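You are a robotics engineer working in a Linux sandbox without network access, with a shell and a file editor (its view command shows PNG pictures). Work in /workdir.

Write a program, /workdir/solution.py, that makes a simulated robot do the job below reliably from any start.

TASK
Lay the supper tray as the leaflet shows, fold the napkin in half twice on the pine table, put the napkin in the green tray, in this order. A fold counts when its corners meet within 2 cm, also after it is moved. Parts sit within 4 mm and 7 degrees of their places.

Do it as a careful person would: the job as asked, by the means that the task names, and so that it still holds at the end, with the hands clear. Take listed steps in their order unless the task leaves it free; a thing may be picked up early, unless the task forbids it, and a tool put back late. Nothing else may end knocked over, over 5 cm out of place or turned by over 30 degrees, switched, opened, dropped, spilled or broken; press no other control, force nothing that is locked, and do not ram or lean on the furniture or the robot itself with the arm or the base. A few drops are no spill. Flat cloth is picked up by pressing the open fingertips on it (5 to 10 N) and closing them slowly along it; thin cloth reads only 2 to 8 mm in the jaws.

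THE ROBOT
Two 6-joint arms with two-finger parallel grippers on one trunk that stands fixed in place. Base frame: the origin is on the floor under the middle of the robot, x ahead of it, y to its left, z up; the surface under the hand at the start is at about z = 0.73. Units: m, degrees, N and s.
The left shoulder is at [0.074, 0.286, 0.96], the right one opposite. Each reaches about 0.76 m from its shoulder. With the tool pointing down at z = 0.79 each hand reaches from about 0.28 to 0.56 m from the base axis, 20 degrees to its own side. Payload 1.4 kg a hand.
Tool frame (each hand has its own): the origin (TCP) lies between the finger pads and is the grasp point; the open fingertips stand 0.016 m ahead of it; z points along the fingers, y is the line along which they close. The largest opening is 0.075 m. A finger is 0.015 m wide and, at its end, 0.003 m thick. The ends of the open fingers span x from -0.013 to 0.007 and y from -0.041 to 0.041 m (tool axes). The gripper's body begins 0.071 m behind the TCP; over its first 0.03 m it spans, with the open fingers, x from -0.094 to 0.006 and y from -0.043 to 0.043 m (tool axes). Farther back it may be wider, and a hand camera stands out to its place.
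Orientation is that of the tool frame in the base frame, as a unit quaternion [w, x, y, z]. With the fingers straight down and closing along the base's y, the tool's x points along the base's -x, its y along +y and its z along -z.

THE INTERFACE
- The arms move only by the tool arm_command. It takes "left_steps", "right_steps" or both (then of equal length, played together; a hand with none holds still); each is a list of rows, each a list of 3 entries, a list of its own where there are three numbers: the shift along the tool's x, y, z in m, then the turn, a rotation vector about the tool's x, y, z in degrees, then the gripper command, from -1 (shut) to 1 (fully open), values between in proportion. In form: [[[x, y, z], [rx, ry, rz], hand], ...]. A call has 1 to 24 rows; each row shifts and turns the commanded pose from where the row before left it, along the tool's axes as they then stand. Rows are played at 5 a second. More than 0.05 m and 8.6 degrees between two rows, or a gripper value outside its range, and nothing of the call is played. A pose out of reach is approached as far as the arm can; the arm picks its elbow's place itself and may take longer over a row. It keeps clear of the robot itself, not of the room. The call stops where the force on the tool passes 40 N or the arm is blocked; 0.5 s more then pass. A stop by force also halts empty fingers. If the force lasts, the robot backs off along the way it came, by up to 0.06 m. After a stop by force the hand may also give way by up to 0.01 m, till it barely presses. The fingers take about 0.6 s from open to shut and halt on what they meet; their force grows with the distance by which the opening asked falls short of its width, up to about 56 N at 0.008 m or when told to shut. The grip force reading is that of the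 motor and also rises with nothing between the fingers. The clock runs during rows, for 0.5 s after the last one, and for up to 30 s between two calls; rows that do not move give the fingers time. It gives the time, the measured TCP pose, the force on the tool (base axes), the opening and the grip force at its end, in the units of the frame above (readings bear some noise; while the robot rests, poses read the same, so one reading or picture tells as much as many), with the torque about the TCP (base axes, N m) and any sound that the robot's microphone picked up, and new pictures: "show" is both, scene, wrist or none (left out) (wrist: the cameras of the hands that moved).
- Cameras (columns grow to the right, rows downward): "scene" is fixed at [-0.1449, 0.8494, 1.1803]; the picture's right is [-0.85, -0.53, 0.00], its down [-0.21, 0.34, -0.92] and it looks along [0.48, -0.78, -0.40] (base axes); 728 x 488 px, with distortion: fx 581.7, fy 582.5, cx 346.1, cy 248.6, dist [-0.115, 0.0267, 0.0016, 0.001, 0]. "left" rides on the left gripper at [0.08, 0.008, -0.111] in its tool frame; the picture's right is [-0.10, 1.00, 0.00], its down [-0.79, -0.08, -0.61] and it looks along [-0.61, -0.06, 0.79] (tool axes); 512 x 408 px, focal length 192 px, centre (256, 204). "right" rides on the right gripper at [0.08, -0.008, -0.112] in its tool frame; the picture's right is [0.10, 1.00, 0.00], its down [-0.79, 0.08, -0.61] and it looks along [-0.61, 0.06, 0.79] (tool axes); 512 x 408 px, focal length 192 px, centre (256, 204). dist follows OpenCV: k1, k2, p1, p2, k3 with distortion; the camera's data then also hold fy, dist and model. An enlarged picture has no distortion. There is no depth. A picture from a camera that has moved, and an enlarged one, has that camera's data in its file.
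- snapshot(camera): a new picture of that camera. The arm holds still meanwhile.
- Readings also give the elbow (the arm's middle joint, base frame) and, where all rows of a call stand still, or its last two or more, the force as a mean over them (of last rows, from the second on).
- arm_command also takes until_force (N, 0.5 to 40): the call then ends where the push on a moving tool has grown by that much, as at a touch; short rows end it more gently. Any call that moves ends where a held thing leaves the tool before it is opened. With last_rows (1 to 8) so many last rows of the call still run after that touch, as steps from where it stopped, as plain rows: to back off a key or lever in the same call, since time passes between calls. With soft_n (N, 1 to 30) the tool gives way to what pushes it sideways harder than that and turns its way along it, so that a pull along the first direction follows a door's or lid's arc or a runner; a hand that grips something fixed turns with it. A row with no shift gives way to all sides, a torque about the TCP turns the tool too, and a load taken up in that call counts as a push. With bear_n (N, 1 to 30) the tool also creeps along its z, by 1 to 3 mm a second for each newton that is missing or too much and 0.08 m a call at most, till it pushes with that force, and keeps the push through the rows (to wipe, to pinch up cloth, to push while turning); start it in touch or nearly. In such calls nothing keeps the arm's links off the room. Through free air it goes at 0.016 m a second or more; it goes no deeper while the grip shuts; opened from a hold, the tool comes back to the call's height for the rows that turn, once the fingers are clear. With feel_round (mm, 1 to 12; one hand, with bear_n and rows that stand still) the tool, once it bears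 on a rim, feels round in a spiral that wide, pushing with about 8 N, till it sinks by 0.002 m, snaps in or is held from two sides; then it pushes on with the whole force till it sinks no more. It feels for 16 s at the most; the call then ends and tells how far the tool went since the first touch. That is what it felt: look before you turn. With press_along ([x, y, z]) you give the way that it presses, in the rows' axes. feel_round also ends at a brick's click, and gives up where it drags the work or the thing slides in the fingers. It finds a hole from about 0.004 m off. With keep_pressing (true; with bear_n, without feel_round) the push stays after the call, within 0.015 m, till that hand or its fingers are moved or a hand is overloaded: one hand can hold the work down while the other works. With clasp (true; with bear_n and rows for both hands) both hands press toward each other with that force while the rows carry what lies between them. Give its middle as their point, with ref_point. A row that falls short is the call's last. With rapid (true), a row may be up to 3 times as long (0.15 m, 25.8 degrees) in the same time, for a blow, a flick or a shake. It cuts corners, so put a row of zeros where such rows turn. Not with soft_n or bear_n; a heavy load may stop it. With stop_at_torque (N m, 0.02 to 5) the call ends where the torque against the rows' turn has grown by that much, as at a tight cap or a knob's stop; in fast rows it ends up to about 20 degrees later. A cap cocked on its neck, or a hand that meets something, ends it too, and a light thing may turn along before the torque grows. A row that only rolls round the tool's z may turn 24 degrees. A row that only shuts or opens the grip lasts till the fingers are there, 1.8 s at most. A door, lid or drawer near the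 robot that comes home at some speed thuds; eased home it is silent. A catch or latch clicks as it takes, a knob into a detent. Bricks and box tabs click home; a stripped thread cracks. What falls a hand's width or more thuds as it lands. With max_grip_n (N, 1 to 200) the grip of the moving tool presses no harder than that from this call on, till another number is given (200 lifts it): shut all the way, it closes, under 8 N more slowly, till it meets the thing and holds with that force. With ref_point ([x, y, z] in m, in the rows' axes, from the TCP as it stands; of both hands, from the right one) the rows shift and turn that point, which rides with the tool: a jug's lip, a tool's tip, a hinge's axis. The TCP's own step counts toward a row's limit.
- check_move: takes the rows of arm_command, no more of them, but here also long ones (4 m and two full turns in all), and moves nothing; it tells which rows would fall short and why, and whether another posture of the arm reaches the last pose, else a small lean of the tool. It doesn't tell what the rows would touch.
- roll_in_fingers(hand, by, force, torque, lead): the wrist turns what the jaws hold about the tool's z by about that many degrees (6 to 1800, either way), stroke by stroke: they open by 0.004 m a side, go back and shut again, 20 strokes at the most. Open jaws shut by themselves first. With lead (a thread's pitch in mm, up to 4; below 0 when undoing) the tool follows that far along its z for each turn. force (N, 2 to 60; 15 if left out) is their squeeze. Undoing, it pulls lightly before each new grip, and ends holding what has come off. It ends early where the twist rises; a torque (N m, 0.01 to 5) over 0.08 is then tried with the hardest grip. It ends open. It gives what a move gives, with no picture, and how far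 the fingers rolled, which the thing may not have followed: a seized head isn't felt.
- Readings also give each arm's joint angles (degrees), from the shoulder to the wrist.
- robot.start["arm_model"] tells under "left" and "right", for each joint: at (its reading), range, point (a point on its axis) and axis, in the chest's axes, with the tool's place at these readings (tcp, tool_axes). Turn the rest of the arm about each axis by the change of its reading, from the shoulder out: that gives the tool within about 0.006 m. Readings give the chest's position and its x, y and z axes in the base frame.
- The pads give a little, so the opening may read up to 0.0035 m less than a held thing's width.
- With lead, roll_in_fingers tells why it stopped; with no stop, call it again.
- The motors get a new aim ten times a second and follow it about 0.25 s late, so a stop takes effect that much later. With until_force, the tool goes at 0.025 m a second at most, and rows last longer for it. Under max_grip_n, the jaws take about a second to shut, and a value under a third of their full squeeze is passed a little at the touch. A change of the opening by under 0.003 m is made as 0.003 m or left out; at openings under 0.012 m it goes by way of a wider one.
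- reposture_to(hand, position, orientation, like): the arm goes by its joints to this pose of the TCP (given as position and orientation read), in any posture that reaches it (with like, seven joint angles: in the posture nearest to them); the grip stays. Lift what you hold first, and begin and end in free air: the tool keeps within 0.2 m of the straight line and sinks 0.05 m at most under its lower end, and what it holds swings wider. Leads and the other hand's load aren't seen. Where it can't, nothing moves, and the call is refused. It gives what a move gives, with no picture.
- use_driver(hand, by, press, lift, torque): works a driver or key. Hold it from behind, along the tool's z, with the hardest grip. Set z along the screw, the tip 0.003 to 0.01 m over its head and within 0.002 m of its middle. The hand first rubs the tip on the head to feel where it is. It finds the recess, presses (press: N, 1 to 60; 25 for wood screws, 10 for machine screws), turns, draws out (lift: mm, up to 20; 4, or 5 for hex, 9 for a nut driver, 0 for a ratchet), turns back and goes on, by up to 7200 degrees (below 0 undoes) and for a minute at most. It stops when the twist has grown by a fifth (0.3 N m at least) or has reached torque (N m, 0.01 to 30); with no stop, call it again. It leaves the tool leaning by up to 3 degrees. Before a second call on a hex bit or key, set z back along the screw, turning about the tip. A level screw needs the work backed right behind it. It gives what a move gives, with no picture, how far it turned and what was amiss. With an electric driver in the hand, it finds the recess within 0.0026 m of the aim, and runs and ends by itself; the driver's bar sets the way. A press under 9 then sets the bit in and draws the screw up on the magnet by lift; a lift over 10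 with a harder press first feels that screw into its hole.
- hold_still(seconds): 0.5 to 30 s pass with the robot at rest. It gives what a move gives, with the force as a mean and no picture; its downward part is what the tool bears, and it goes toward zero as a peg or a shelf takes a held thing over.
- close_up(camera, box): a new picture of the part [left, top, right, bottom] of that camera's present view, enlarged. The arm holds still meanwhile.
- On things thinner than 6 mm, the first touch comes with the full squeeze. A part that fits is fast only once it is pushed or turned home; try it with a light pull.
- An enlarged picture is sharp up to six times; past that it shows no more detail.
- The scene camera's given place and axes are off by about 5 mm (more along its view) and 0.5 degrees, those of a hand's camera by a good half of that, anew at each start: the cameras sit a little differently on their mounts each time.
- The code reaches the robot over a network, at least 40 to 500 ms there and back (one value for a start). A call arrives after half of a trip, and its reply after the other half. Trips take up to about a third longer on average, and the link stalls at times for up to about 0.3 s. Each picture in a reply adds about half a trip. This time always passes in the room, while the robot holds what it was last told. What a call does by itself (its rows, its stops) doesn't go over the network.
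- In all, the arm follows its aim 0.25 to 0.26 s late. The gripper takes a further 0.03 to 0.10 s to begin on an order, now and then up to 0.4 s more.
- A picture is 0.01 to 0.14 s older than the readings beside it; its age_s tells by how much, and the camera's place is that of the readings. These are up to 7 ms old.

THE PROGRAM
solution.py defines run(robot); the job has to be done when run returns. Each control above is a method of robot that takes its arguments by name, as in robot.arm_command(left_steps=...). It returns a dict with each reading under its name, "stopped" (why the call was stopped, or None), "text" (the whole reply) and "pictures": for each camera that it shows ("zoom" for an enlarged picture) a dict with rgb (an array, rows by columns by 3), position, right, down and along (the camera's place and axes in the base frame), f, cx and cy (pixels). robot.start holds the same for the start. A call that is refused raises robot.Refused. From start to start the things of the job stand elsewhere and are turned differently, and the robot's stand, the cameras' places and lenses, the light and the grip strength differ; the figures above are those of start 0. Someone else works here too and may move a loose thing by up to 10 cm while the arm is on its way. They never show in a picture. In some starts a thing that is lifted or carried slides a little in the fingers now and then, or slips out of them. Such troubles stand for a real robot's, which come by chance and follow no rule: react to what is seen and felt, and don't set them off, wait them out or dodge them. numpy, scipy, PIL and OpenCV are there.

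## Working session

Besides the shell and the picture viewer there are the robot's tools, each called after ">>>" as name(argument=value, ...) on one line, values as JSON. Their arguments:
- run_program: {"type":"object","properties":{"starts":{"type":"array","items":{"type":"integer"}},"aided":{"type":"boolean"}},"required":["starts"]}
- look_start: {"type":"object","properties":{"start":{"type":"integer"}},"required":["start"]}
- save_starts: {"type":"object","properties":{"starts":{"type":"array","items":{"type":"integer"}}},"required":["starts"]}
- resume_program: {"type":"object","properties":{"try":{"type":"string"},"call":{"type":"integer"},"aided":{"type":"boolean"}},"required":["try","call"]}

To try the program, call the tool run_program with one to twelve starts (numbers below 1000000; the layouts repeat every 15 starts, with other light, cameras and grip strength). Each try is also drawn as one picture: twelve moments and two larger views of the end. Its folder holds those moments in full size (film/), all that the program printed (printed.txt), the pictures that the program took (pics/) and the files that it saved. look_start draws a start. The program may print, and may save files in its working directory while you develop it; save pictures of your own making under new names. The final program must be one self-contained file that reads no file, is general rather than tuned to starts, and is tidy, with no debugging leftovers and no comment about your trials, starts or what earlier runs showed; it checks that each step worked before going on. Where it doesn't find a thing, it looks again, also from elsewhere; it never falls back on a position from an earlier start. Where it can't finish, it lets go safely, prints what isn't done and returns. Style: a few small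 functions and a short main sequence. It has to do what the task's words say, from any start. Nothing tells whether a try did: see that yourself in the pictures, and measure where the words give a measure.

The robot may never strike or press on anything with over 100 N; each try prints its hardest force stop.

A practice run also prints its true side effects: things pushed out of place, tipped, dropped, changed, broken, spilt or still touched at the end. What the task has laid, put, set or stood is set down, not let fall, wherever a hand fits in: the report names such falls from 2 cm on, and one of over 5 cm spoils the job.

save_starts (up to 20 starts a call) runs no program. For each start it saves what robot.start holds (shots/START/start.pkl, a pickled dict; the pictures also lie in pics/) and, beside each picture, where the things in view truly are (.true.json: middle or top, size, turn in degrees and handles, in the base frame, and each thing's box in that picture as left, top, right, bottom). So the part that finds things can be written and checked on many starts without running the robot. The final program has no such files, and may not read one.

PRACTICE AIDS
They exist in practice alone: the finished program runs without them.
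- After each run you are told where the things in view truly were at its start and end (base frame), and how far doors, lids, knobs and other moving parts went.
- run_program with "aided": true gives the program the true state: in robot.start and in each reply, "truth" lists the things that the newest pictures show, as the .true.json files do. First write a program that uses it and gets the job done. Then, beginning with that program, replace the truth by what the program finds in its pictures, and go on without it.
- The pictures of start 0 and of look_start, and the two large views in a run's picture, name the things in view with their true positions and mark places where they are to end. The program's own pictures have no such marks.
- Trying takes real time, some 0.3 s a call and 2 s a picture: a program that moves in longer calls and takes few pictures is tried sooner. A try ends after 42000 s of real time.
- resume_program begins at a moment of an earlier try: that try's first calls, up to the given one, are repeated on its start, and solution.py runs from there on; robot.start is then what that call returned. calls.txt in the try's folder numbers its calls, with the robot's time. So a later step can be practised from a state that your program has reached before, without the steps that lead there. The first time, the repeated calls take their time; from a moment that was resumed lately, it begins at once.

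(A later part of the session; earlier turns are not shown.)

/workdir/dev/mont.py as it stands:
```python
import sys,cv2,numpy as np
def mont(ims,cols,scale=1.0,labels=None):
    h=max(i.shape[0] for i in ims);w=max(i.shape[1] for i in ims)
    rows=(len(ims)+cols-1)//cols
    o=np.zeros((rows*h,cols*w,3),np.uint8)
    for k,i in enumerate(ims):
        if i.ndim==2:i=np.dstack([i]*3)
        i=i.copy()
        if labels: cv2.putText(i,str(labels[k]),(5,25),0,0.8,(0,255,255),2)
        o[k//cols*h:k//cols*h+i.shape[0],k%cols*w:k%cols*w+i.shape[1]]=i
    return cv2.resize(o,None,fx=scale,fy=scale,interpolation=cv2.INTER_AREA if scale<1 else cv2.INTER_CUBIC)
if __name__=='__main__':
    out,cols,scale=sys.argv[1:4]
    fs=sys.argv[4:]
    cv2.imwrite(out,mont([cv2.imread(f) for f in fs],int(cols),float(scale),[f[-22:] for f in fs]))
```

```bash
cd /workdir; cat src/a_base.py src/c_seeing.py src/d_moving.py
```

```text
"""Lay the supper tray, fold the napkin twice and put it in the green tray.

The arms' readings are several degrees off, so each picture of a known thing
also refines a model of each arm's errors. All poses are 4 x 4 matrices in the
base frame, and are true poses unless they are called readings.
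"""
import contextlib
import functools
import itertools
from collections import namedtuple

import cv2
import numpy as np
from scipy import ndimage, signal
from scipy.spatial.transform import Rotation

TABLE = 0.73
HANDS = ("left", "right")
WIDE = 0.075    # largest opening of the jaws
TIP = 0.016     # how far the fingertips stand ahead of the TCP
STRETCHED = np.radians(25)    # with less bend in its elbow an arm no longer follows well
AHEAD, LEFT, UP = np.eye(3)


class Failed(Exception):
    """A step of the job could not be done."""


# ---------------------------------------------------------------- geometry

def unit(v):
    return v / np.maximum(np.linalg.norm(v, axis=-1, keepdims=True), 1e-12)


def turn(rotvec):
    return cv2.Rodrigues(np.array(rotvec, float))[0]


def turn_of(rotation):
    return Rotation.from_matrix(rotation).as_rotvec()


def pose(position=(0, 0, 0), rotation=np.eye(3)):
    result = np.eye(4)
    result[:3, :3], result[:3, 3] = rotation, position
    return result


def flat_pose(x, y, z=TABLE, yaw=0.0):
    return pose((x, y, z), turn(UP * np.radians(yaw)))


def yaw_of(direction):
    return np.degrees(np.arctan2(direction[1], direction[0]))


def level(frame):
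    return flat_pose(*frame[:3, 3], yaw_of(frame[:3, 0]))


def lean_of(frame):
    return np.degrees(np.arccos(np.clip(frame[2, 2], -1, 1)))


def apply(frame, points):
    return np.asarray(points) @ frame[:3, :3].T + frame[:3, 3]


def shifted(frame, by):
    return pose(frame[:3, 3] + by, frame[:3, :3])


def difference(a, b):
    """The shift and the turn, in base axes, that lead from pose a to pose b."""
    return np.r_[b[:3, 3] - a[:3, 3], turn_of(b[:3, :3] @ a[:3, :3].T)]


def advanced(frame, by):
    return pose(frame[:3, 3] + by[:3], turn(by[3:]) @ frame[:3, :3])


def pointing(yaw, tilt=0.0, roll=0.0):
    """Tool axes with the fingers leaning from straight down: by tilt toward yaw, by roll to the left of it."""
    return Rotation.from_euler("ZXY", [yaw, roll, 180 - tilt], degrees=True).as_matrix()


def tips_at(point, rotation):
    return pose(point - TIP * rotation[:, 2], rotation)


def finger_at(point, rotation, side, opening):
    """The tool's pose when the tip of the finger on that side is at the point."""
    return tips_at(point - rotation[:, 1] * np.sign(rotation[:, 1] @ side) * opening / 2, rotation)


def leaned(rotation, toward, degrees):
    return turn(np.cross(toward, UP) * np.radians(degrees)) @ rotation


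def circle(radius, count=48):
    angles = np.linspace(0, 2 * np.pi, count, endpoint=False)
    return radius * np.c_[np.cos(angles), np.sin(angles), np.zeros(count)]


class Chain:
    """Kinematics of one arm; joint angles are in radians."""

    def __init__(self, model, chest):
        self.used = [j for j, axis in enumerate(model["axis"]) if any(axis)]
        self.axes = unit(np.array(model["axis"])[self.used])
        self.points = np.array(model["point"])[self.used] + chest
        self.home = np.radians(model["at"])[self.used]
        self.limits = np.radians(model["range"])[self.used]
        self.tool = pose(model["tcp"] + chest, turn(turn_of(np.transpose(model["tool_axes"]))))

    def forward(self, joints):
        """The tool's pose and its Jacobian."""
        frame, axes, points = np.eye(4), [], []
        for axis, point, angle in zip(self.axes, self.points, joints - self.home):
            axes.append(frame[:3, :3] @ axis)
            points.append(apply(frame, point))
            rotation = turn(axis * angle)
            frame = frame @ pose(point - rotation @ point, rotation)
        frame = frame @ self.tool
        return frame, np.c_[np.cross(axes, frame[:3, 3] - points), axes].T

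    def inverse(self, target, joints):
        """Joint angles that come nearest to the target, and the distance left over."""
        for _ in range(25):
            frame, jacobian = self.forward(joints)
            error = difference(frame, target)
            if np.abs(error).max() < 2e-5:
                break
            step = jacobian.T @ np.linalg.solve(jacobian @ jacobian.T + 1e-5 * np.eye(6), error)
            joints = joints + step * min(1.0, 0.5 / np.abs(step).max())
            joints[2] = max(joints[2], STRETCHED - 0.15)
        return joints, np.linalg.norm(error)


class Estimate:
    """A Kalman filter over named groups of unknowns."""

    def __init__(self):
        self.mean, self.cov, self.slots = np.zeros(0), np.zeros((0, 0)), {}

    def reset(self, name, mean, sigma):
        if name not in self.slots:
            self.slots[name] = len(self.mean) + np.arange(len(sigma))
            self.mean = np.pad(self.mean, (0, len(sigma)))
            self.cov = np.pad(self.cov, (0, len(sigma)))
        self.fade(name, 0.0, sigma)
        self.mean[self.slots[name]] = mean

    def fade(self, name, kept, sigma):
        """Keep only a share of a group, and add new uncertainty to it."""
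        slot = self.slots[name]
        self.mean[slot] *= kept
        self.cov[slot] *= kept
        self.cov[:, slot] *= kept
        self.cov[slot, slot] += np.square(sigma)

    def get(self, name, mean=None):
        return (self.mean if mean is None else mean)[self.slots[name]]

    def put(self, name, frame, sigma):
        self.reset(name, np.r_[frame[:3, 3], turn_of(frame[:3, :3])], sigma)

    def where(self, name, mean=None):
        values = self.get(name, mean)
        return pose(values[:3], turn(values[3:]))

    def solve(self, residuals, names, mean, outlier):
        """A robust Gauss-Newton step from mean; the result is not yet taken over."""
        errors = residuals(mean)
        jacobian = np.zeros((len(errors), len(mean)))
        for i in np.concatenate([self.slots[name] for name in names]):
            nudged = mean.copy()
            nudged[i] += 1e-6
            jacobian[:, i] = (residuals(nudged) - errors) / 1e-6
        prior, step = np.linalg.inv(self.cov), np.zeros(len(mean))
        for scale in outlier * np.array([4, 2, 1, 1, 1]):
            weighted = jacobian.T / (1 + ((errors + jacobian @ step) / scale) ** 2) ** 2
            cov = np.linalg.inv(prior + weighted @ jacobian)
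            step = cov @ (prior @ (self.mean - mean) - weighted @ errors)
        return mean + step, (cov + cov.T) / 2

    def update(self, residuals, names, outlier):
        self.mean, self.cov = self.solve(residuals, names, self.mean, outlier)


# ---------------------------------------------------------------- seeing

class Arm:
    """One arm with the estimate of its errors."""

    # Joint offsets, shift of the base, shift of the tool, shift and turn of the camera.
    SIGMA = np.r_[np.radians([0.5, 1, 1, 4, 3, 4]), [0.02] * 3, [0.006] * 3, [0.003] * 3, [0.005] * 3]
    # What those leave unexplained; it changes as the joints move.
    SLACK = np.array([0.0012] * 3 + [0.004] * 3)

    def __init__(self, robot, hand, estimate):
        start = robot.start
        self.robot, self.hand, self.estimate, self.slack = robot, hand, estimate, hand + " slack"
        self.chain = Chain(start["arm_model"][hand], np.array(start["chest position"]))
        self.joints, self.side = self.chain.home, 1 if hand == "left" else -1
        estimate.reset(hand, 0.0, self.SIGMA)
        estimate.reset(self.slack, 0.0, self.SLACK)
        self.read(start)
        self.aim, self.asked, self.load = self.reading, self.opening, 0.0
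        self.mount = np.linalg.inv(self.reading) @ camera_reading(start["pictures"][hand])
        self.gains = colour_gains(start["pictures"][hand]["rgb"])
        self.anchor()

    def anchor(self):
        """Take in that the fingertips lie within some millimetres of their reading."""
        def residuals(mean):
            return (self.tool(mean=mean) - self.reading)[:3, 3] / 0.007
        self.estimate.update(residuals, [self.hand], 9)

    def read(self, reply):
        w, x, y, z = reply[self.hand + "_orientation"]
        self.opening = reply[self.hand + "_opening"]
        self.force = np.array(reply.get(self.hand + "_mean force", reply[self.hand + "_force"]))
        self.follow(pose(reply[self.hand + "_position"], Rotation.from_quat([x, y, z, w]).as_matrix()))

    def follow(self, reading):
        joints = self.chain.inverse(reading, self.joints)[0]
        kept = np.exp(-np.linalg.norm(joints - self.joints))
        self.estimate.fade(self.slack, kept, self.SLACK * np.sqrt(1 - kept ** 2))
        self.reading, self.joints = reading, joints

    def tool(self, joints=None, mean=None):
        errors, slack = self.estimate.get(self.hand, mean), self.estimate.get(self.slack, mean)
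        frame = self.chain.forward((self.joints if joints is None else joints) + errors[:6])[0]
        return pose(apply(frame, errors[9:12]) + errors[6:9] + slack[:3], turn(slack[3:]) @ frame[:3, :3])

    def camera_in_tool(self, mean=None):
        errors = self.estimate.get(self.hand, mean)
        return pose(self.mount[:3, 3] + errors[12:15], turn(errors[15:]) @ self.mount[:3, :3])

    def joints_for(self, target):
        """The joint readings at which the tool truly has this pose, and the distance left over."""
        errors, slack = self.estimate.get(self.hand), self.estimate.get(self.slack)
        rotation = turn(-slack[3:]) @ target[:3, :3]
        position = target[:3, 3] - slack[:3] - errors[6:9] - rotation @ errors[9:12]
        joints, miss = self.chain.inverse(pose(position, rotation), self.chain.home)
        return joints - errors[:6], miss

    def reading_for(self, target):
        joints = self.joints_for(target)[0]
        return self.chain.forward(joints)[0] @ np.linalg.inv(self.tool(joints)) @ target

    def bend(self, joints):
        """The elbow's angle, less a margin where the wrist truly lies farther out than it reads."""
        shift = np.r_[self.estimate.get(self.hand)[6:9], 0, 0, 0]
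        return joints[2] + 0.75 * min(0, np.linalg.pinv(self.chain.forward(joints)[1])[2] @ shift)

    def room(self, target):
        """Degrees left to the nearest joint limit, or to a stretched elbow; below 0 out of reach."""
        joints, miss = self.joints_for(target)
        if miss > 1e-3:
            return -90.0
        low, high = self.chain.limits.T
        return np.degrees(min(*(joints - low), *(high - joints), 2 * (self.bend(joints) - STRETCHED)))

    def drawn_in(self, reading):
        """This reading, or one nearer to the shoulder if it would stretch the elbow."""
        for _ in range(20):
            if self.bend(self.chain.inverse(reading, self.joints)[0]) > STRETCHED - 0.02:
                break
            reading = shifted(reading, 0.004 * unit((self.chain.points[0] - reading[:3, 3]) * (1, 1, 0)))
        return reading


def camera_reading(picture):
    axes = np.c_[picture["right"], picture["down"], picture["along"]]
    return pose(picture["position"], turn(turn_of(axes)))


def hues(rgb):
    """How far each pixel tends to yellow rather than blue, and to red rather than green."""
    r, g, b = np.moveaxis(np.log(rgb + 6), -1, 0)
    return g - b, r - 1.45 * g + 0.45 * b


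def colour_gains(rgb):
    """The gains that take a camera's colour cast and dimness out of a picture of the pine table."""
    rgb, gains = cv2.blur(np.float32(rgb), (3, 3)), np.ones(3)
    for _ in range(3):
        warm, tint = hues(rgb * gains)
        woody = (rgb[..., 0] > 45) & (rgb[..., 0] < 250) & (np.abs(tint - PINE_TINT) < 0.17) & (warm > 0.25)
        if woody.mean() > 0.02:
            excess = np.median(warm[woody]) - PINE_WARMTH
            gains *= np.exp([PINE_TINT - np.median(tint[woody]) - 0.45 * excess, 0, excess])
            gains *= max(1, PINE_LIGHT / np.median(rgb[woody, 1])) / gains[1]
    return np.float32(gains)


class View:
    """A picture from a hand's camera. It is to be used before that hand moves on."""

    def __init__(self, arm, picture):
        arm.follow(camera_reading(picture) @ np.linalg.inv(arm.mount))
        self.arm, self.f, self.centre = arm, picture["f"], np.array([picture["cx"], picture["cy"]]) - 0.5
        self.rgb = cv2.GaussianBlur(picture["rgb"] * arm.gains, (0, 0), 0.7)

    def camera(self, mean=None):
        return self.arm.tool(mean=mean) @ self.arm.camera_in_tool(mean)

    def pixels(self, points, camera=None):
        local = apply(np.linalg.inv(self.camera() if camera is None else camera), points)
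        return self.f * local[..., :2] / np.maximum(local[..., 2:], 1e-3) + self.centre

    def on_plane(self, pixels, z):
        camera = self.camera()
        rays = np.c_[(pixels - self.centre) / self.f, np.ones(len(pixels))] @ camera[:3, :3].T
        return camera[:3, 3] + rays * (z - camera[2, 3]) / np.minimum(rays[:, 2:], -1e-3)

    def open_pixels(self):
        """1 where the hand's own gripper doesn't hide the room."""
        mask = np.ones(self.rgb.shape[:2], np.float32)
        for piece in gripper_pieces(self.arm.opening):
            outline = cv2.convexHull(np.int32(self.pixels(piece, self.arm.camera_in_tool()).round()))
            cv2.fillConvexPoly(mask, outline, 0)
            cv2.polylines(mask, [outline], True, 0, int(self.f / 50))
        return mask

    def colours(self):
        """Masks of the colours that tell the things apart."""
        warm, tint = hues(self.rgb)
        lit = self.rgb.max(axis=2) > 30
        woody = lit & (np.abs(tint) < 0.13) & (warm > 0.25)
        wood = np.median(warm[woody]) if woody.mean() > 0.05 else PINE_WARMTH
        blue = ndimage.binary_opening(lit & (warm < wood - 0.52) & (tint < -0.16))
        return {
            "red": lit & (tint > 0.25),
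            "brown": (tint > 0.14) & (warm > 0.1),
            "green": lit & (tint < -0.16) & (warm > -0.04),
            "blue": blue,
            "cloth": lit & (warm < wood - 0.45) & (self.rgb[..., 2] > 1.18 * self.rgb[..., 0]),
            "navy": (warm < wood - 0.48) & ~ndimage.binary_dilation(blue, iterations=4),
            "wood": woody & (warm > wood - 0.14),
            "white": (np.abs(tint) < 0.1) & (warm > -0.1) & (warm < wood - 0.2) & (self.rgb[..., 1] > 70),
        }


def sample(image, pixels):
    pixels = np.float32(np.clip(pixels, -9999, 9999))
    return cv2.remap(np.float32(image), pixels[..., 0], pixels[..., 1], cv2.INTER_LINEAR)


def find_edge(view, edge, camera, reach, clear):
    """Search across an edge for its step in colour: its points in view, their pixels, normals, success.

    The camera's pose is given in the frame of the thing.
    """
    points, directions, shown = edge.seen_from(camera)
    pixels, rows = view.pixels(points, camera), np.arange(len(points))
    along = unit(view.pixels(points + 1e-4 * directions, camera) - pixels)
    normals = along[:, ::-1] * [-1, 1]
    scale = view.f / np.linalg.norm(points - camera[:3, 3], axis=1)
    offsets = np.outer(np.maximum(reach * scale, 2.5), np.linspace(-1.25, 1.25, 51))
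    lines = pixels[:, None] + offsets[..., None] * normals[:, None]
    profile = np.mean([sample(view.rgb, lines + aside * along[:, None]) for aside in (-1.5, 0, 1.5)], axis=0)
    spacing = np.median(offsets[:, 1] - offsets[:, 0])
    blur = max(1.0, 0.8 / spacing)
    drop = -ndimage.gaussian_filter1d(CONTRAST[edge.colour](*np.moveaxis(profile, -1, 0)), blur, order=1)
    drop *= 2.5 * blur / (profile.mean(axis=(1, 2))[:, None] + 20)
    merit = drop * np.exp(-np.linspace(-1, 1, 51) ** 2)
    peaks = (merit == ndimage.maximum_filter1d(merit, 5)) & (drop > 0.04)
    best = 5 + np.argmax((merit * peaks)[:, 5:-5], axis=1)
    found = peaks[rows, best]
    free = sample(clear, lines) > 0.99
    seen = free[:, 20:31].all(axis=1) & shown
    found &= free[rows, best - 4] & free[rows, best + 4]
    return [a[seen] for a in (points, lines[rows, best], normals / np.hypot(1, 0.0008 * scale)[:, None], found)]


def unhidden(view, name):
    """1 where neither the gripper nor a vessel hides this thing."""
    estimate, clear = view.arm.estimate, view.open_pixels()

    def distance(thing):
        return np.linalg.norm(estimate.get(thing)[:2] - view.camera()[:2, 3])

    for other in VESSELS.keys() & estimate.slots.keys() - {name}:
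        outline = view.pixels(apply(estimate.where(other), BODIES[other]))
        if np.abs(outline).max() < 1e4 and (name not in VESSELS or distance(other) < distance(name) + 0.03):
            cv2.fillConvexPoly(clear, cv2.convexHull(np.int32(outline)), 0)
    return clear


def fit(view, name, reach=0.005, least=0.55, mean=None, edges=None):
    """Lay a thing's edges on the picture; if enough of them match, update its pose and the arm's errors."""
    estimate, clear = view.arm.estimate, unhidden(view, name)
    mean = estimate.mean if mean is None else mean

    def residuals(values):
        expected = view.pixels(apply(estimate.where(name, values), points[found]), view.camera(values))
        return np.sum((expected - pixels[found]) * normals[found], axis=1)

    for width in [*np.geomspace(reach, 0.0015, 2 + int(reach / 0.004)), 0.0015]:
        camera = np.linalg.inv(estimate.where(name, mean)) @ view.camera(mean)
        parts = [find_edge(view, edge, camera, width, clear) for edge in edges or EDGES[name]]
        points, pixels, normals, found = map(np.concatenate, zip(*parts))
        if found.sum() < 12:
            return False
        mean, cov = estimate.solve(residuals, [view.arm.hand, view.arm.slack, name], mean, max(0.8, width / 0.003))
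    matched = np.sum(np.abs(residuals(mean)) < 1.0)
    TRACE("fit", view, name, mean, points, pixels, found, matched, residuals(mean))  # DEV
    if matched < max(12, least * len(found)):
        return False
    estimate.mean, estimate.cov = mean, cov
    return True


def fit_fingers(view):
    """Correct the camera's place on the hand by where the ends of the open fingers show."""
    arm = view.arm
    ends = [(FINGER_END + [0, arm.opening / 2, 0]) * [1, side, 1] for side in (1, -1)]
    slopes = np.gradient(cv2.GaussianBlur(np.log(view.rgb + 10), (0, 0), view.f / 400), axis=(1, 0))
    shifts = np.array(list(itertools.product(np.linspace(-0.07, 0.07, 85) * view.f, repeat=2)))
    seen = []
    for end in ends:
        corners = view.pixels(end, arm.camera_in_tool())
        outline = np.concatenate([np.linspace(a, b, count, endpoint=False)
                                  for a, b, count in zip(corners, corners[1:], (24, 4, 12, 12))])
        along, lines = unit(np.diff(outline, axis=0)), outline[:-1] + shifts[:, None]
        step = sample(slopes[0], lines) * along[:, 1:] - sample(slopes[1], lines) * along[:, :1]
        seen.append(corners[2] + shifts[np.sqrt(np.linalg.norm(step, axis=2)).sum(axis=1).argmax()])

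    def residuals(mean):
        expected = view.pixels([end[2] for end in ends], arm.camera_in_tool(mean))
        return np.ravel(expected - seen) / (0.003 * view.f)

    arm.estimate.update(residuals, [arm.hand], 6)
    TRACE("fingers", np.round(residuals(arm.estimate.mean), 1))  # DEV


# The table seen from above, as a grid of cells.
CELL = 0.002
GRID = np.stack(np.meshgrid(np.arange(0.1, 0.9, CELL), np.arange(-0.7, 0.6, CELL), indexing="ij"), axis=-1)


def from_above(view, z=TABLE):
    """The colour masks laid on the level plane at z; under "seen", where the view reaches."""
    pixels = view.pixels(np.dstack([GRID, np.full(GRID.shape[:2], z)]))
    seen = sample(view.open_pixels(), pixels) > 0.99
    masks = {name: seen & (sample(mask, pixels) > 0.5) for name, mask in view.colours().items()}
    masks["cloth"] &= sample(cv2.erode(unhidden(view, "napkin"), None), pixels) > 0.99
    return {"seen": seen, "rgb": sample(view.rgb, pixels), **masks}


def stencil(outlines, yaw, margin):
    """Grid masks of some convex outlines turned by yaw, and of a band round them."""
    size = int((np.linalg.norm(np.concatenate(outlines), axis=1).max() + margin) / CELL) + 2
    inside = np.zeros((2 * size + 1, 2 * size + 1), np.uint8)
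    for outline in outlines:
        cells = outline[:, :2] @ flat_pose(0, 0, 0, yaw)[:2, :2].T / CELL + size
        cv2.fillConvexPoly(inside, np.int32(cells[:, ::-1].round()), 1)
    distance = cv2.distanceTransform(1 - inside, cv2.DIST_L2, 3) * CELL
    return np.float32(inside), np.float32((distance > 0.4 * margin) & (distance < margin))


def best_match(mask, around, seen, outlines, yaws=(0,), margin=0.02):
    """Where the outlines are filled by one mask and surrounded by the other: (score, x, y, yaw)."""
    def share(image, kernel):
        total, visible = (cv2.filter2D(np.float32(a), -1, kernel, borderType=cv2.BORDER_CONSTANT)
                          for a in (image & seen, seen))
        return total / np.maximum(visible, 0.6 * kernel.sum())

    matches = []
    for yaw in yaws:
        inside, band = stencil(outlines, yaw, margin)
        score = share(mask, inside) * share(around, band)
        score = cv2.GaussianBlur(score, (0, 0), 2)
        cell = np.unravel_index(score.argmax(), score.shape)
        matches.append((score[cell], *GRID[cell], yaw))
    return max(matches)


# ---------------------------------------------------------------- moving

PLAY = np.radians(0.45)    # how far a joint at rest may lag behind its command


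def row(begin, end, opening):
    step = np.linalg.inv(begin) @ end
    return [step[:3, 3].tolist(), np.degrees(turn_of(step[:3, :3])).tolist(),
            float(np.clip(2 * opening / WIDE - 1, -1, 1))]


def allowed(arm, path, opening):
    """Whether the arm can pass through these poses, with a little to spare toward the robot's body."""
    if min(map(arm.room, path)) < 1:
        return False
    readings = [arm.aim] + [arm.reading_for(shifted(target, (-0.005, 0, 0))) for target in path]
    steps = [row(a, b, opening) for a, b in zip(readings, readings[1:])]
    return "fall short" not in arm.robot.check_move(**{arm.hand + "_steps": steps})["text"]


def play(rows, show="none", **options):
    """Send each arm's rows of (reading, opening); the reply to the last call."""
    count = max(map(len, rows.values()))
    for first in range(0, count, 24):
        steps = {}
        for arm, own in rows.items():
            for reading, arm.asked in own[first:first + 24]:
                reading = arm.drawn_in(reading)
                steps.setdefault(arm.hand + "_steps", []).append(row(arm.aim, reading, arm.asked))
                arm.aim = reading
        reply = arm.robot.arm_command(**steps, show=show if first + 24 >= count else "none", **options)
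        reply["stopped"] = reply["stopped"] or next((key for key in reply if "out of reach" in key), None)
        for arm in rows:
            arm.read(reply)
            jacobian = arm.chain.forward(arm.joints)[1]
            lag = np.clip(np.linalg.pinv(jacobian) @ difference(arm.reading, arm.aim), -PLAY, PLAY)
            if reply["stopped"]:
                arm.aim, arm.load = arm.reading, 0.0
            elif not arm.load:
                arm.aim = advanced(arm.reading, jacobian @ lag)
        if reply["stopped"]:
            break
    return reply


def move(paths, step=0.03, opening=None, **options):
    """Lead each arm through its poses, the arms in step with each other; the opening is for the last leg."""
    rows, stations = {arm: [(arm.aim, None)] for arm in paths}, list(zip(*paths.values()))
    for targets in stations:
        if min(arm.room(target) for arm, target in zip(paths, targets)) < 0:
            raise Failed("a pose is out of reach")
        legs = {arm: (rows[arm][-1][0], difference(rows[arm][-1][0], arm.reading_for(target)))
                for arm, target in zip(paths, targets)}
        count = 1 + int(max(max(np.linalg.norm(way[:3]) / step, np.linalg.norm(way[3:]) / 0.14)
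                            for _, way in legs.values()))
        for arm, (begin, way) in legs.items():
            jaws = opening if opening is not None and targets is stations[-1] else arm.asked
            rows[arm] += [(advanced(begin, way * (i + 1) / count), jaws) for i in range(count)]
    settling = 3 if "show" in options else 0    # a picture is older than its readings
    reply = play({arm: own[1:] + settling * own[-1:] for arm, own in rows.items()}, **options)
    if reply["stopped"] and "until_force" not in options:
        raise Failed(f"a move was stopped: {reply['stopped']}")
    return reply


def grip(arms, opening, count=1, **options):
    return play({arm: [(arm.aim, value) for value in np.linspace(arm.asked, opening, count + 1)[1:]]
                 for arm in arms}, **options)


def holding(arm):
    return arm.asked < 0.001 < arm.opening


def steer(targets):
    """A short move, reckoned from where the hands have got to, which makes up for the joints' friction."""
    errors = {arm: difference(arm.tool(), target) for arm, target in targets.items()}
    count = 1 + int(max(np.linalg.norm(error * [1, 1, 1, 0.1, 0.1, 0.1]) for error in errors.values()) / 0.007)
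    reply = play({arm: [(advanced(arm.aim, error * (i + 1) / count), arm.asked) for i in range(count)]
                  for arm, error in errors.items()})
    TRACE("steer", *[np.round(difference(t, a.tool())[:3] * 1e3, 1) for a, t in targets.items()])  # DEV
    if reply["stopped"]:
        raise Failed(f"a move was stopped: {reply['stopped']}")


def glance(arm, around=None):
    """A new picture from this hand: all of its view, or enlarged to just hold the points."""
    if around is None:
        return View(arm, arm.robot.snapshot(camera=arm.hand)["pictures"][arm.hand])
    lens = arm.robot.start["pictures"][arm.hand]
    size = np.array(lens["rgb"].shape[1::-1])
    local = apply(np.linalg.inv(arm.tool() @ arm.camera_in_tool()), around)
    pixels = lens["f"] * local[:, :2] / np.maximum(local[:, 2:], 1e-3) + [lens["cx"], lens["cy"]]
    low = np.clip(pixels.min(axis=0), 0, size - 64)
    box = np.r_[low, np.clip(pixels.max(axis=0), low + 64, size)]
    return View(arm, arm.robot.close_up(camera=arm.hand, box=[int(v) for v in box])["pictures"]["zoom"])
```

```bash
cd /workdir; ls runs | tail -30; for f in runs/042_start214 runs/042_start229; do ls $f; grep -h 'lever\|spread\|Trying\|Not done' $f/out.txt | cut -c1-150 | head -60; done
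```

```text
038_start198
038_start199
038_start200
038_start201
038_start203
038_start204
038_start205
038_start207
038_start208
038_start209
039_start196
040_start196
041_start196
042_start210
042_start211
042_start212
042_start213
042_start214
042_start216
042_start218
042_start219
042_start220
042_start223
042_start227
042_start229
043_start220
044_start220
045_start190
046_start197
047_start227
calls.txt
film
film.png
log.pkl
out.txt
pics
printed.txt
solution.py
   NOTE spread [-5. -0.  8.] gain 17 slack 0 [1, 3] 
   NOTE spread [ -4. -10.   2.] gain 10 slack 15 [0, 2] caught
   NOTE lever 0.5 0.1 0.0018 [ 12. -26.   4.]
   NOTE lever 0.7 5.4 0.0018 [ 12. -26.   4.]
   NOTE lever 0.7 11.3 0.0018 [ 12. -26.   4.]
   NOTE lever 0.7 17.0 0.002 [ 12. -27.   5.]
   NOTE lever 0.8 22.5 0.002 [ 12. -28.   6.]
   NOTE lever 1 28.2 0.002 [ 12. -30.   8.]
   NOTE lever 1.3 34.2 0.0021 [ 12. -31.  10.]
   NOTE spread [  3. -17.   5.] gain 40 slack 28 [1, 3] 
   NOTE spread [  6. -27.   1.] gain 44 slack 16 [0, 2] 
   NOTE spread [ -9. -12.   1.] gain 9 slack 10 [0, 2] 
   NOTE spread [ -8. -12.   1.] gain 10 slack 11 [0, 2] 
Trying again: a pose is out of reach
Trying again: a stroke was stopped: stopped in row 7 (right hand): the held thing left the tool; the commanded pose is now the measured one
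Trying again: the fingers do not hold the two layers neatly
Trying again: the napkin's corners do not meet
Trying again: the napkin's corners do not meet
Not done: the second fold, putting the napkin in the green tray (the napkin's corners do not meet)
calls.txt
film
film.png
log.pkl
out.txt
pics
printed.txt
solution.py
   NOTE spread [-5. -2.  7.] gain 17 slack 0 [1, 3] 
   NOTE spread [ 1. -6.  5.] gain 15 slack 11 [0, 2] caught
   NOTE lever 0.5 -0.3 0.0 [ 11. -24.   3.]
   NOTE lever 0.7 4.7 0.0 [ 11. -24.   3.]
   NOTE lever 0.7 10.0 0.0 [ 10. -24.   3.]
   NOTE lever 0.7 15.1 0.0 [ 10. -23.   3.]
   NOTE lever 0.8 19.6 0.0 [ 10. -22.   3.]
   NOTE lever 1 24.2 0.0 [ 11. -22.   3.]
   NOTE lever 1.3 29.8 0.0 [  9. -26.   3.]
   NOTE lever 1.6 36.2 0.0 [  9. -28.   6.]
   NOTE spread [-0. -5.  5.] gain 14 slack 11 [0, 2] 
   NOTE spread [ 1. -9.  2.] gain 11 slack 18 [0, 2] caught
   NOTE lever 0.5 -0.8 0.0 [ 10. -24.   3.]
   NOTE lever 0.7 4.1 0.0 [ 10. -24.   3.]
   NOTE lever 0.7 9.3 0.0 [  9. -24.   3.]
   NOTE lever 0.7 14.4 0.0 [  9. -23.   3.]
   NOTE lever 0.8 19.2 0.0 [ 10. -22.   3.]
   NOTE lever 1 23.6 0.0 [  9. -21.   2.]
   NOTE lever 1.3 28.7 0.0 [  9. -24.   3.]
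   NOTE lever 1.6 34.5 0.0 [  8. -27.   5.]
   NOTE spread [ 2. -9.  2.] gain 12 slack 18 [0, 2] 
   NOTE spread [-0. -7.  2.] gain 8 slack 25 [0, 2] caught
   NOTE lever 0.5 0.0 0.0019 [ 11. -24.   3.]
   NOTE lever 0.7 4.8 0.0019 [ 11. -23.   3.]
   NOTE lever 0.7 9.8 0.0019 [ 12. -25.   4.]
   NOTE lever 0.7 14.8 0.0019 [ 12. -26.   4.]
   NOTE lever 0.8 19.6 0.002 [ 12. -27.   5.]
   NOTE lever 1 25.4 0.0018 [ 12. -28.   7.]
   NOTE lever 1.3 32.5 0.0018 [ 13. -31.   9.]
   NOTE lever 1.6 40.0 0.0018 [ 12. -32.  11.]
   NOTE spread [  3. -14.   5.] gain 33 slack 21 [1, 3] 
   NOTE spread [  1. -22.   3.] gain 39 slack 11 [0, 2] caught
   NOTE lever 0.5 0.8 0.0022 [ 12. -29.   3.]
   NOTE lever 0.7 6.7 0.0022 [ 12. -28.   3.]
   NOTE lever 0.7 12.8 0.0022 [ 12. -28.   3.]
   NOTE lever 0.7 18.4 0.0022 [ 12. -27.   3.]
   NOTE lever 0.8 23.9 0.0022 [ 12. -27.   5.]
   NOTE lever 1 29.6 0.0022 [ 12. -29.   6.]
   NOTE lever 1.3 35.6 0.0022 [ 13. -30.   9.]
Trying again: the napkin does not come to lie flat and free
   NOTE spread [  5. -16.   4.] gain 31 slack 24 [1, 3] 
   NOTE spread [  3. -18.  -0.] gain 13 slack 18 [1, 2] 
   NOTE spread [ 6. -7. -1.] gain 3 slack 1 [0, 2] 
   NOTE spread [ 7. -7. -1.] gain 4 slack 2 [0, 2] 
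Trying again: a pose is out of reach
   NOTE spread [ 9. -8. -1.] gain 5 slack 22 [0, 2] 
   NOTE spread [ 3. -2. -0.] gain 1 slack 0 [0, 2] 
```

```bash
cd /workdir; cat dev/head.py; cat dev/build.py; cat dev/e27.py
```

```text
# ================================================================ dev harness
import sys, pickle, time, traceback, base64, zlib
np.set_printoptions(linewidth=200, suppress=True, precision=4)
A = np.array
class Rec:
    def __init__(s, robot):
        s.r = robot; s.start = robot.start; s.Refused = robot.Refused; s.log = [('start', {}, robot.start, None)]; s.last = dict(robot.start); s.arms = []; s.T = {}; s.note(robot.start); s.extra = {}; s.t0 = time.time()
    def note(s, r):
        st = [t for t in r.get('truth') or [] if t['name'] == 'long chopstick']
        if st: s.T['sticks'] = st
        for t in r.get('truth') or []: s.T[t['name']] = t
    def state(s):
        if not s.arms: return None
        e = s.arms[0].estimate
        return pickle.dumps((e.__dict__, [{k: v for k, v in a.__dict__.items() if k not in ('robot', 'estimate', 'chain')} for a in s.arms], s.extra))
    def __getattr__(s, n):
        def f(**k):
            st = s.state()
            if time.time() - s.t0 > 2700: raise RuntimeError('wall time')
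            r = getattr(s.r, n)(**k); s.last.update(r); s.note(r)
            q = dict(r); q['pictures'] = {c: {**p, 'rgb': cv2.imencode('.jpg', p['rgb'], [cv2.IMWRITE_JPEG_QUALITY, 94, cv2.IMWRITE_JPEG_SAMPLING_FACTOR, cv2.IMWRITE_JPEG_SAMPLING_FACTOR_444])[1].ravel()} for c, p in (r.get('pictures') or {}).items()}
            s.log.append((n, k, q, st))
            o = {a: b for a, b in k.items() if not a.endswith('_steps') and b != 'none'}
            if 't' in r and n != 'snapshot':
                print('#%d t=%.1f' % (len(s.log) - 1, r['t']), o or '', r.get('stopped') or '', *['%s%d %s F%s o=%.1f g=%.0f' % (h[0], len(k[h + '_steps']), np.round(r[h + '_position'], 3), r[h + '_force'], r[h + '_opening'] * 1e3, r[h + '_grip_force']) for h in HANDS if h + '_steps' in k])
            elif n == 'check_move': 'fall short' in r['text'] and print('#%d' % (len(s.log) - 1), r['text'][:110])
            else: print('#%d' % (len(s.log) - 1), n, o)
            return r
        return f
REC = [None]
def TRACE(kind, *a):
    if kind == 'fit':
        view, name, mean, points, pixels, found, matched, res = a
        d = difference(view.arm.tool(), view.arm.tool(mean=mean)); e = view.arm.estimate
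        print('   fit', view.arm.hand[0], name, len(found), int(found.sum()), int(matched), round(float(np.median(abs(res))), 2), 'arm', np.round(d[:3] * 1e3, 1), np.round(np.degrees(d[3:]), 1), 'at', np.round(e.get(name, mean)[:3], 4), np.round(np.degrees(e.get(name, mean)[3:]), 1))
    elif kind == 'final':
        for n in PLACES: print('FINAL', end=''); TRACE('error', a[0], n)
        print()
    elif kind == 'picture0': a[0].robot.snapshot(camera=a[0].hand)
    elif kind == 'arms': REC[0].arms = a[0]
    elif kind == 'picture': a[0].robot.snapshot(camera=a[0].hand); TRACE('error', *a)
    elif kind == 'error':
        arm, n = a; e = arm.estimate; T = REC[0].T
        if 'supper tray' not in T: return
        tr = T['supper tray']; W = np.linalg.inv(flat_pose(*tr['centre'][:2], TABLE, tr['yaw'] + 90)); L = np.linalg.inv(e.where('tray')) @ e.where(n)
        h = VESSELS[n].height / 2 if n in VESSELS else 0; c = apply(L, [0, 0, h])
        t = T[n] if n in VESSELS else min(T['sticks'], key=lambda t: np.linalg.norm(apply(W, t['centre']) - c))
        print('   ERR', n, 'est-true', np.round((c - apply(W, t['centre'])) * 1e3, 1), 'true-place', np.round((apply(W, t['centre']) - PLACES[n] - UP * h) * 1e3, 1), 'tilt', round(lean_of(L), 1), t.get('tilt'), 'yaw', round(yaw_of(L[:3, 0]), 1), t.get('yaw'))
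    elif kind == 'drift': print('   drift', a[0], *['%s%s' % ((d[:3] * 1e3).round(1), np.degrees(d[3:]).round(1)) for d in (difference(g, m.tool()) for m, g in a[1].items())])
    elif kind == 'tips': a[0].robot.close_up(camera=a[0].hand, box=[126, 70, 386, 278])
    elif kind == 'napkin':
        t = REC[0].T.get('napkin')
        if t: print('  napkin', a[0], t['own_corners'], t['top_z'], t['lies_open'])
    elif kind == 'corners':
        t = REC[0].T.get('napkin'); print('   corners', (a[0][:, :2] * 1e3).round().astype(int).tolist(), *[(np.array(x) * 1).tolist() for x in a[1:]])
        if t: print('  napkin seen', t['own_corners'], t['top_z'], t['lies_open'])
    elif kind == 'caught':
        T = REC[0].T
        if 'napkin' in T: g = T['green tray']; print('   NOTE caught', np.round(apply(np.linalg.inv(flat_pose(*g['centre'][:2], TABLE, g['yaw'] + 90)), T['napkin']['own_corners'][2]) * 1e3), g['centre'], g['yaw'], g.get('tilt'))
    elif kind == 'scene': scene_zoom(*a)
    elif kind == 'truth':
        for n in a:
            t = REC[0].T.get(n)
            for t in (t if isinstance(t, list) else [t] if t else []): print('   TRUTH', n, {k: v for k, v in t.items() if k not in ('name', 'box', 'size', 'corners')})
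    else: print('  ', kind, *a)
def scene_zoom(p, w):
    r = REC[0]; c = r.start['pictures']['scene']; d = A(p) - c['position']
    x, y = d @ c['right'] / (d @ c['along']), d @ c['down'] / (d @ c['along']); s = 1 + c['dist'][0] * (x * x + y * y)
    u = A([c['f'] * x * s + c['cx'], c['f'] * y * s + c['cy']]); h = w * c['f'] / np.linalg.norm(d); H, W = c['rgb'].shape[:2]
    try: r.close_up(camera='scene', box=[int(max(0, u[0] - h)), int(max(0, u[1] - h * .67)), int(min(W, u[0] + h)), int(min(H, u[1] + h * .67))])
    except r.Refused as e: print(e)
def resume(rec):
    now = rec.start; k = min(BLOBS, key=lambda k: np.linalg.norm(np.r_[now['left_position'], now['right_position']] - BLOBS[k][0]))
    start, state, T = pickle.loads(zlib.decompress(base64.b64decode(BLOBS[k][1]))); rec.start = start; rec.T = {**T, **rec.T}; rec.log[0] = ('start', {}, {**start, 'truth': list(T.values())}, None)
    e, arms_state, rec.extra = pickle.loads(state); est = Estimate(); arms = [Arm(rec, h, est) for h in HANDS]; est.__dict__.update(e)
    for a, d in zip(arms, arms_state): a.__dict__.update(d); a.aim = a.reading; a.load = 0; a.asked = a.opening * (a.opening > .009)
    rec.arms = arms
    return arms, k
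_run = globals().get('run')
def run(robot):
    sys.stdout = open('out.txt', 'w', buffering=1)
    rec = REC[0] = Rec(robot); t0 = time.time(); c0 = time.process_time()
    try: (globals().get('main') or _run)(rec)
    except Exception: traceback.print_exc(file=sys.stdout)
    finally: pickle.dump(rec.log, open('log.pkl', 'wb')); print('wall', time.time() - t0, 'cpu', time.process_time() - c0)
"""build.py final | build.py a.py+b.py+.. [RUN:CALL ...] -> solution.py ; RUN:CALL embeds the state after that call (resume(r) restores it)"""
import sys,glob,pickle,zlib,base64,numpy as np
src=''.join(open(f).read() for f in sorted(glob.glob('/workdir/src/*.py')))
a=sys.argv[1:]
if a==['final']: out=''.join(l for l in src.splitlines(True) if not l.rstrip().endswith('# DEV')).rstrip()+'\n'
else:
    out=src+open('/workdir/dev/head.py').read(); B={}
    for x in a[1:]:
        run,call=x.split(':'); log=pickle.load(open('/workdir/runs/%s/log.pkl'%run.replace('_','_start'),'rb')); call=int(call)
        s={k:v for k,v in log[0][2].items() if k not in('truth','text')}
        s['pictures']={c:{**p,'rgb':np.zeros_like(p['rgb'])} for c,p in s['pictures'].items()}
        T={}
        for e in log[:call+1]:
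            for t in e[2].get('truth') or []: T[t['name']]=t
        r=[e[2] for e in log[:call+1] if 'left_position' in e[2]][-1]
        B[int(run.split('_')[1])]=(list(r['left_position'])+list(r['right_position']),base64.b64encode(zlib.compress(pickle.dumps((s,log[call+1][3],T)))).decode())
    out+='\nBLOBS=%r\n'%B
    if a: out+=''.join(open('/workdir/dev/'+f).read() for f in a[0].split('+'))
compile(out,'solution.py','exec'); open('/workdir/solution.py','w').write(out); print(len(out.splitlines()),'lines')

def main(r):
    arms, k = resume(r); left, right = arms; right.asked = 0.0
    axes = right.tool()[:3, :3]; yaw = yaw_of(np.cross(axes[:, 1], UP))
    end = flat_pose(*tip(right)[:2], TABLE, yaw) @ pose((0, -0.0335, 0))
    print('yaw', yaw, 'tip', tip(right))
    def st(y, h, x=0): return tips_at(apply(end, (x, y, h)), axes)
    def report(tag, pics=True):
        if pics:
            glance(left, apply(end, [(x, y, z) for x in (-0.1, 0.1) for y in (-0.04, 0.17) for z in (0, 0.04)]))
            r.close_up(camera='right', box=[66, 0, 446, 304])
        c = apply(np.linalg.inv(end), r.T['napkin']['own_corners']) * 1e3
        print('RESULT', tag, 'c0', np.round(c[0]), *['c%d %s' % (i, np.round(c[i] - c[0])) for i in (1, 2, 3)], r.T['napkin']['top_z'])
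    move({left: [lookout(0.40, -0.06, 0.87, -35, 10)]})
    report('down')
    move({right: [st(0.0315, 0.013)]}, step=0.006, opening=0.016)
    report('open')
    for p in VARIANT:
        move({right: [st(*q) for q in p]}, step=0.012)
        report(p[-1])
VARIANT = [[(0.015, 0.0125)], [(-0.003, 0.012)], [(-0.0225, 0.011)], [(-0.0225, 0.05), (0.02, 0.10)]]
```

```bash
cd /workdir; grep -n 'close_up\|lever 0.5\|caught' runs/042_start229/out.txt | sed -n 1,200p | awk -F: '{print $1": "$2}' | cut -c1-80 | grep -B1 'lever 0.5' | head -20; cat dev/show2.py
```

```text
259: #120 close_up {'camera'
260:    NOTE lever 0.5 -0.3 0.0 [ 11. -24.   3.]
--
319: #144 close_up {'camera'
320:    NOTE lever 0.5 -0.8 0.0 [ 10. -24.   3.]
--
379: #168 close_up {'camera'
380:    NOTE lever 0.5 0.0 0.0019 [ 11. -24.   3.]
--
439: #192 close_up {'camera'
440:    NOTE lever 0.5 0.8 0.0022 [ 12. -29.   3.]
import sys,pickle,cv2
from mont import mont
# show2.py cols scale run:i,j,a-b[cam] ...
ims=[];lab=[]
for a in sys.argv[3:]:
    run,idx=a.split(':'); log=pickle.load(open('/workdir/runs/'+run.replace('_','_start')+'/log.pkl','rb'))
    for t in idx.split(','):
        cam=t[-1] if t[-1].isalpha() else ''; t=t.rstrip('lrs'); lo,hi=(t.split('-')*2)[:2]
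        for i in range(int(lo),min(int(hi)+1,len(log))):
            for c,p in (log[i][2].get('pictures') or {}).items():
                c=log[i][1].get('camera',c)
                if cam and c[0]!=cam: continue
                im=p['rgb']; im=(cv2.imdecode(im,1) if im.ndim==1 else im)[...,::-1]
                f=min(512/im.shape[1],408/im.shape[0])
                if f<1: im=cv2.resize(im,None,fx=f,fy=f,interpolation=cv2.INTER_AREA)
                ims.append(im);lab.append(f'{run.split("_")[1]}:{i}{c[0]}')
cv2.imwrite('/workdir/dev/m1.jpg',mont(ims,int(sys.argv[1]),float(sys.argv[2]),lab))
```

```bash
cd /workdir/dev; python3 show2.py 3 1 042_229:116l,120,140l,144,164l,168
```

```text
(no output)
```

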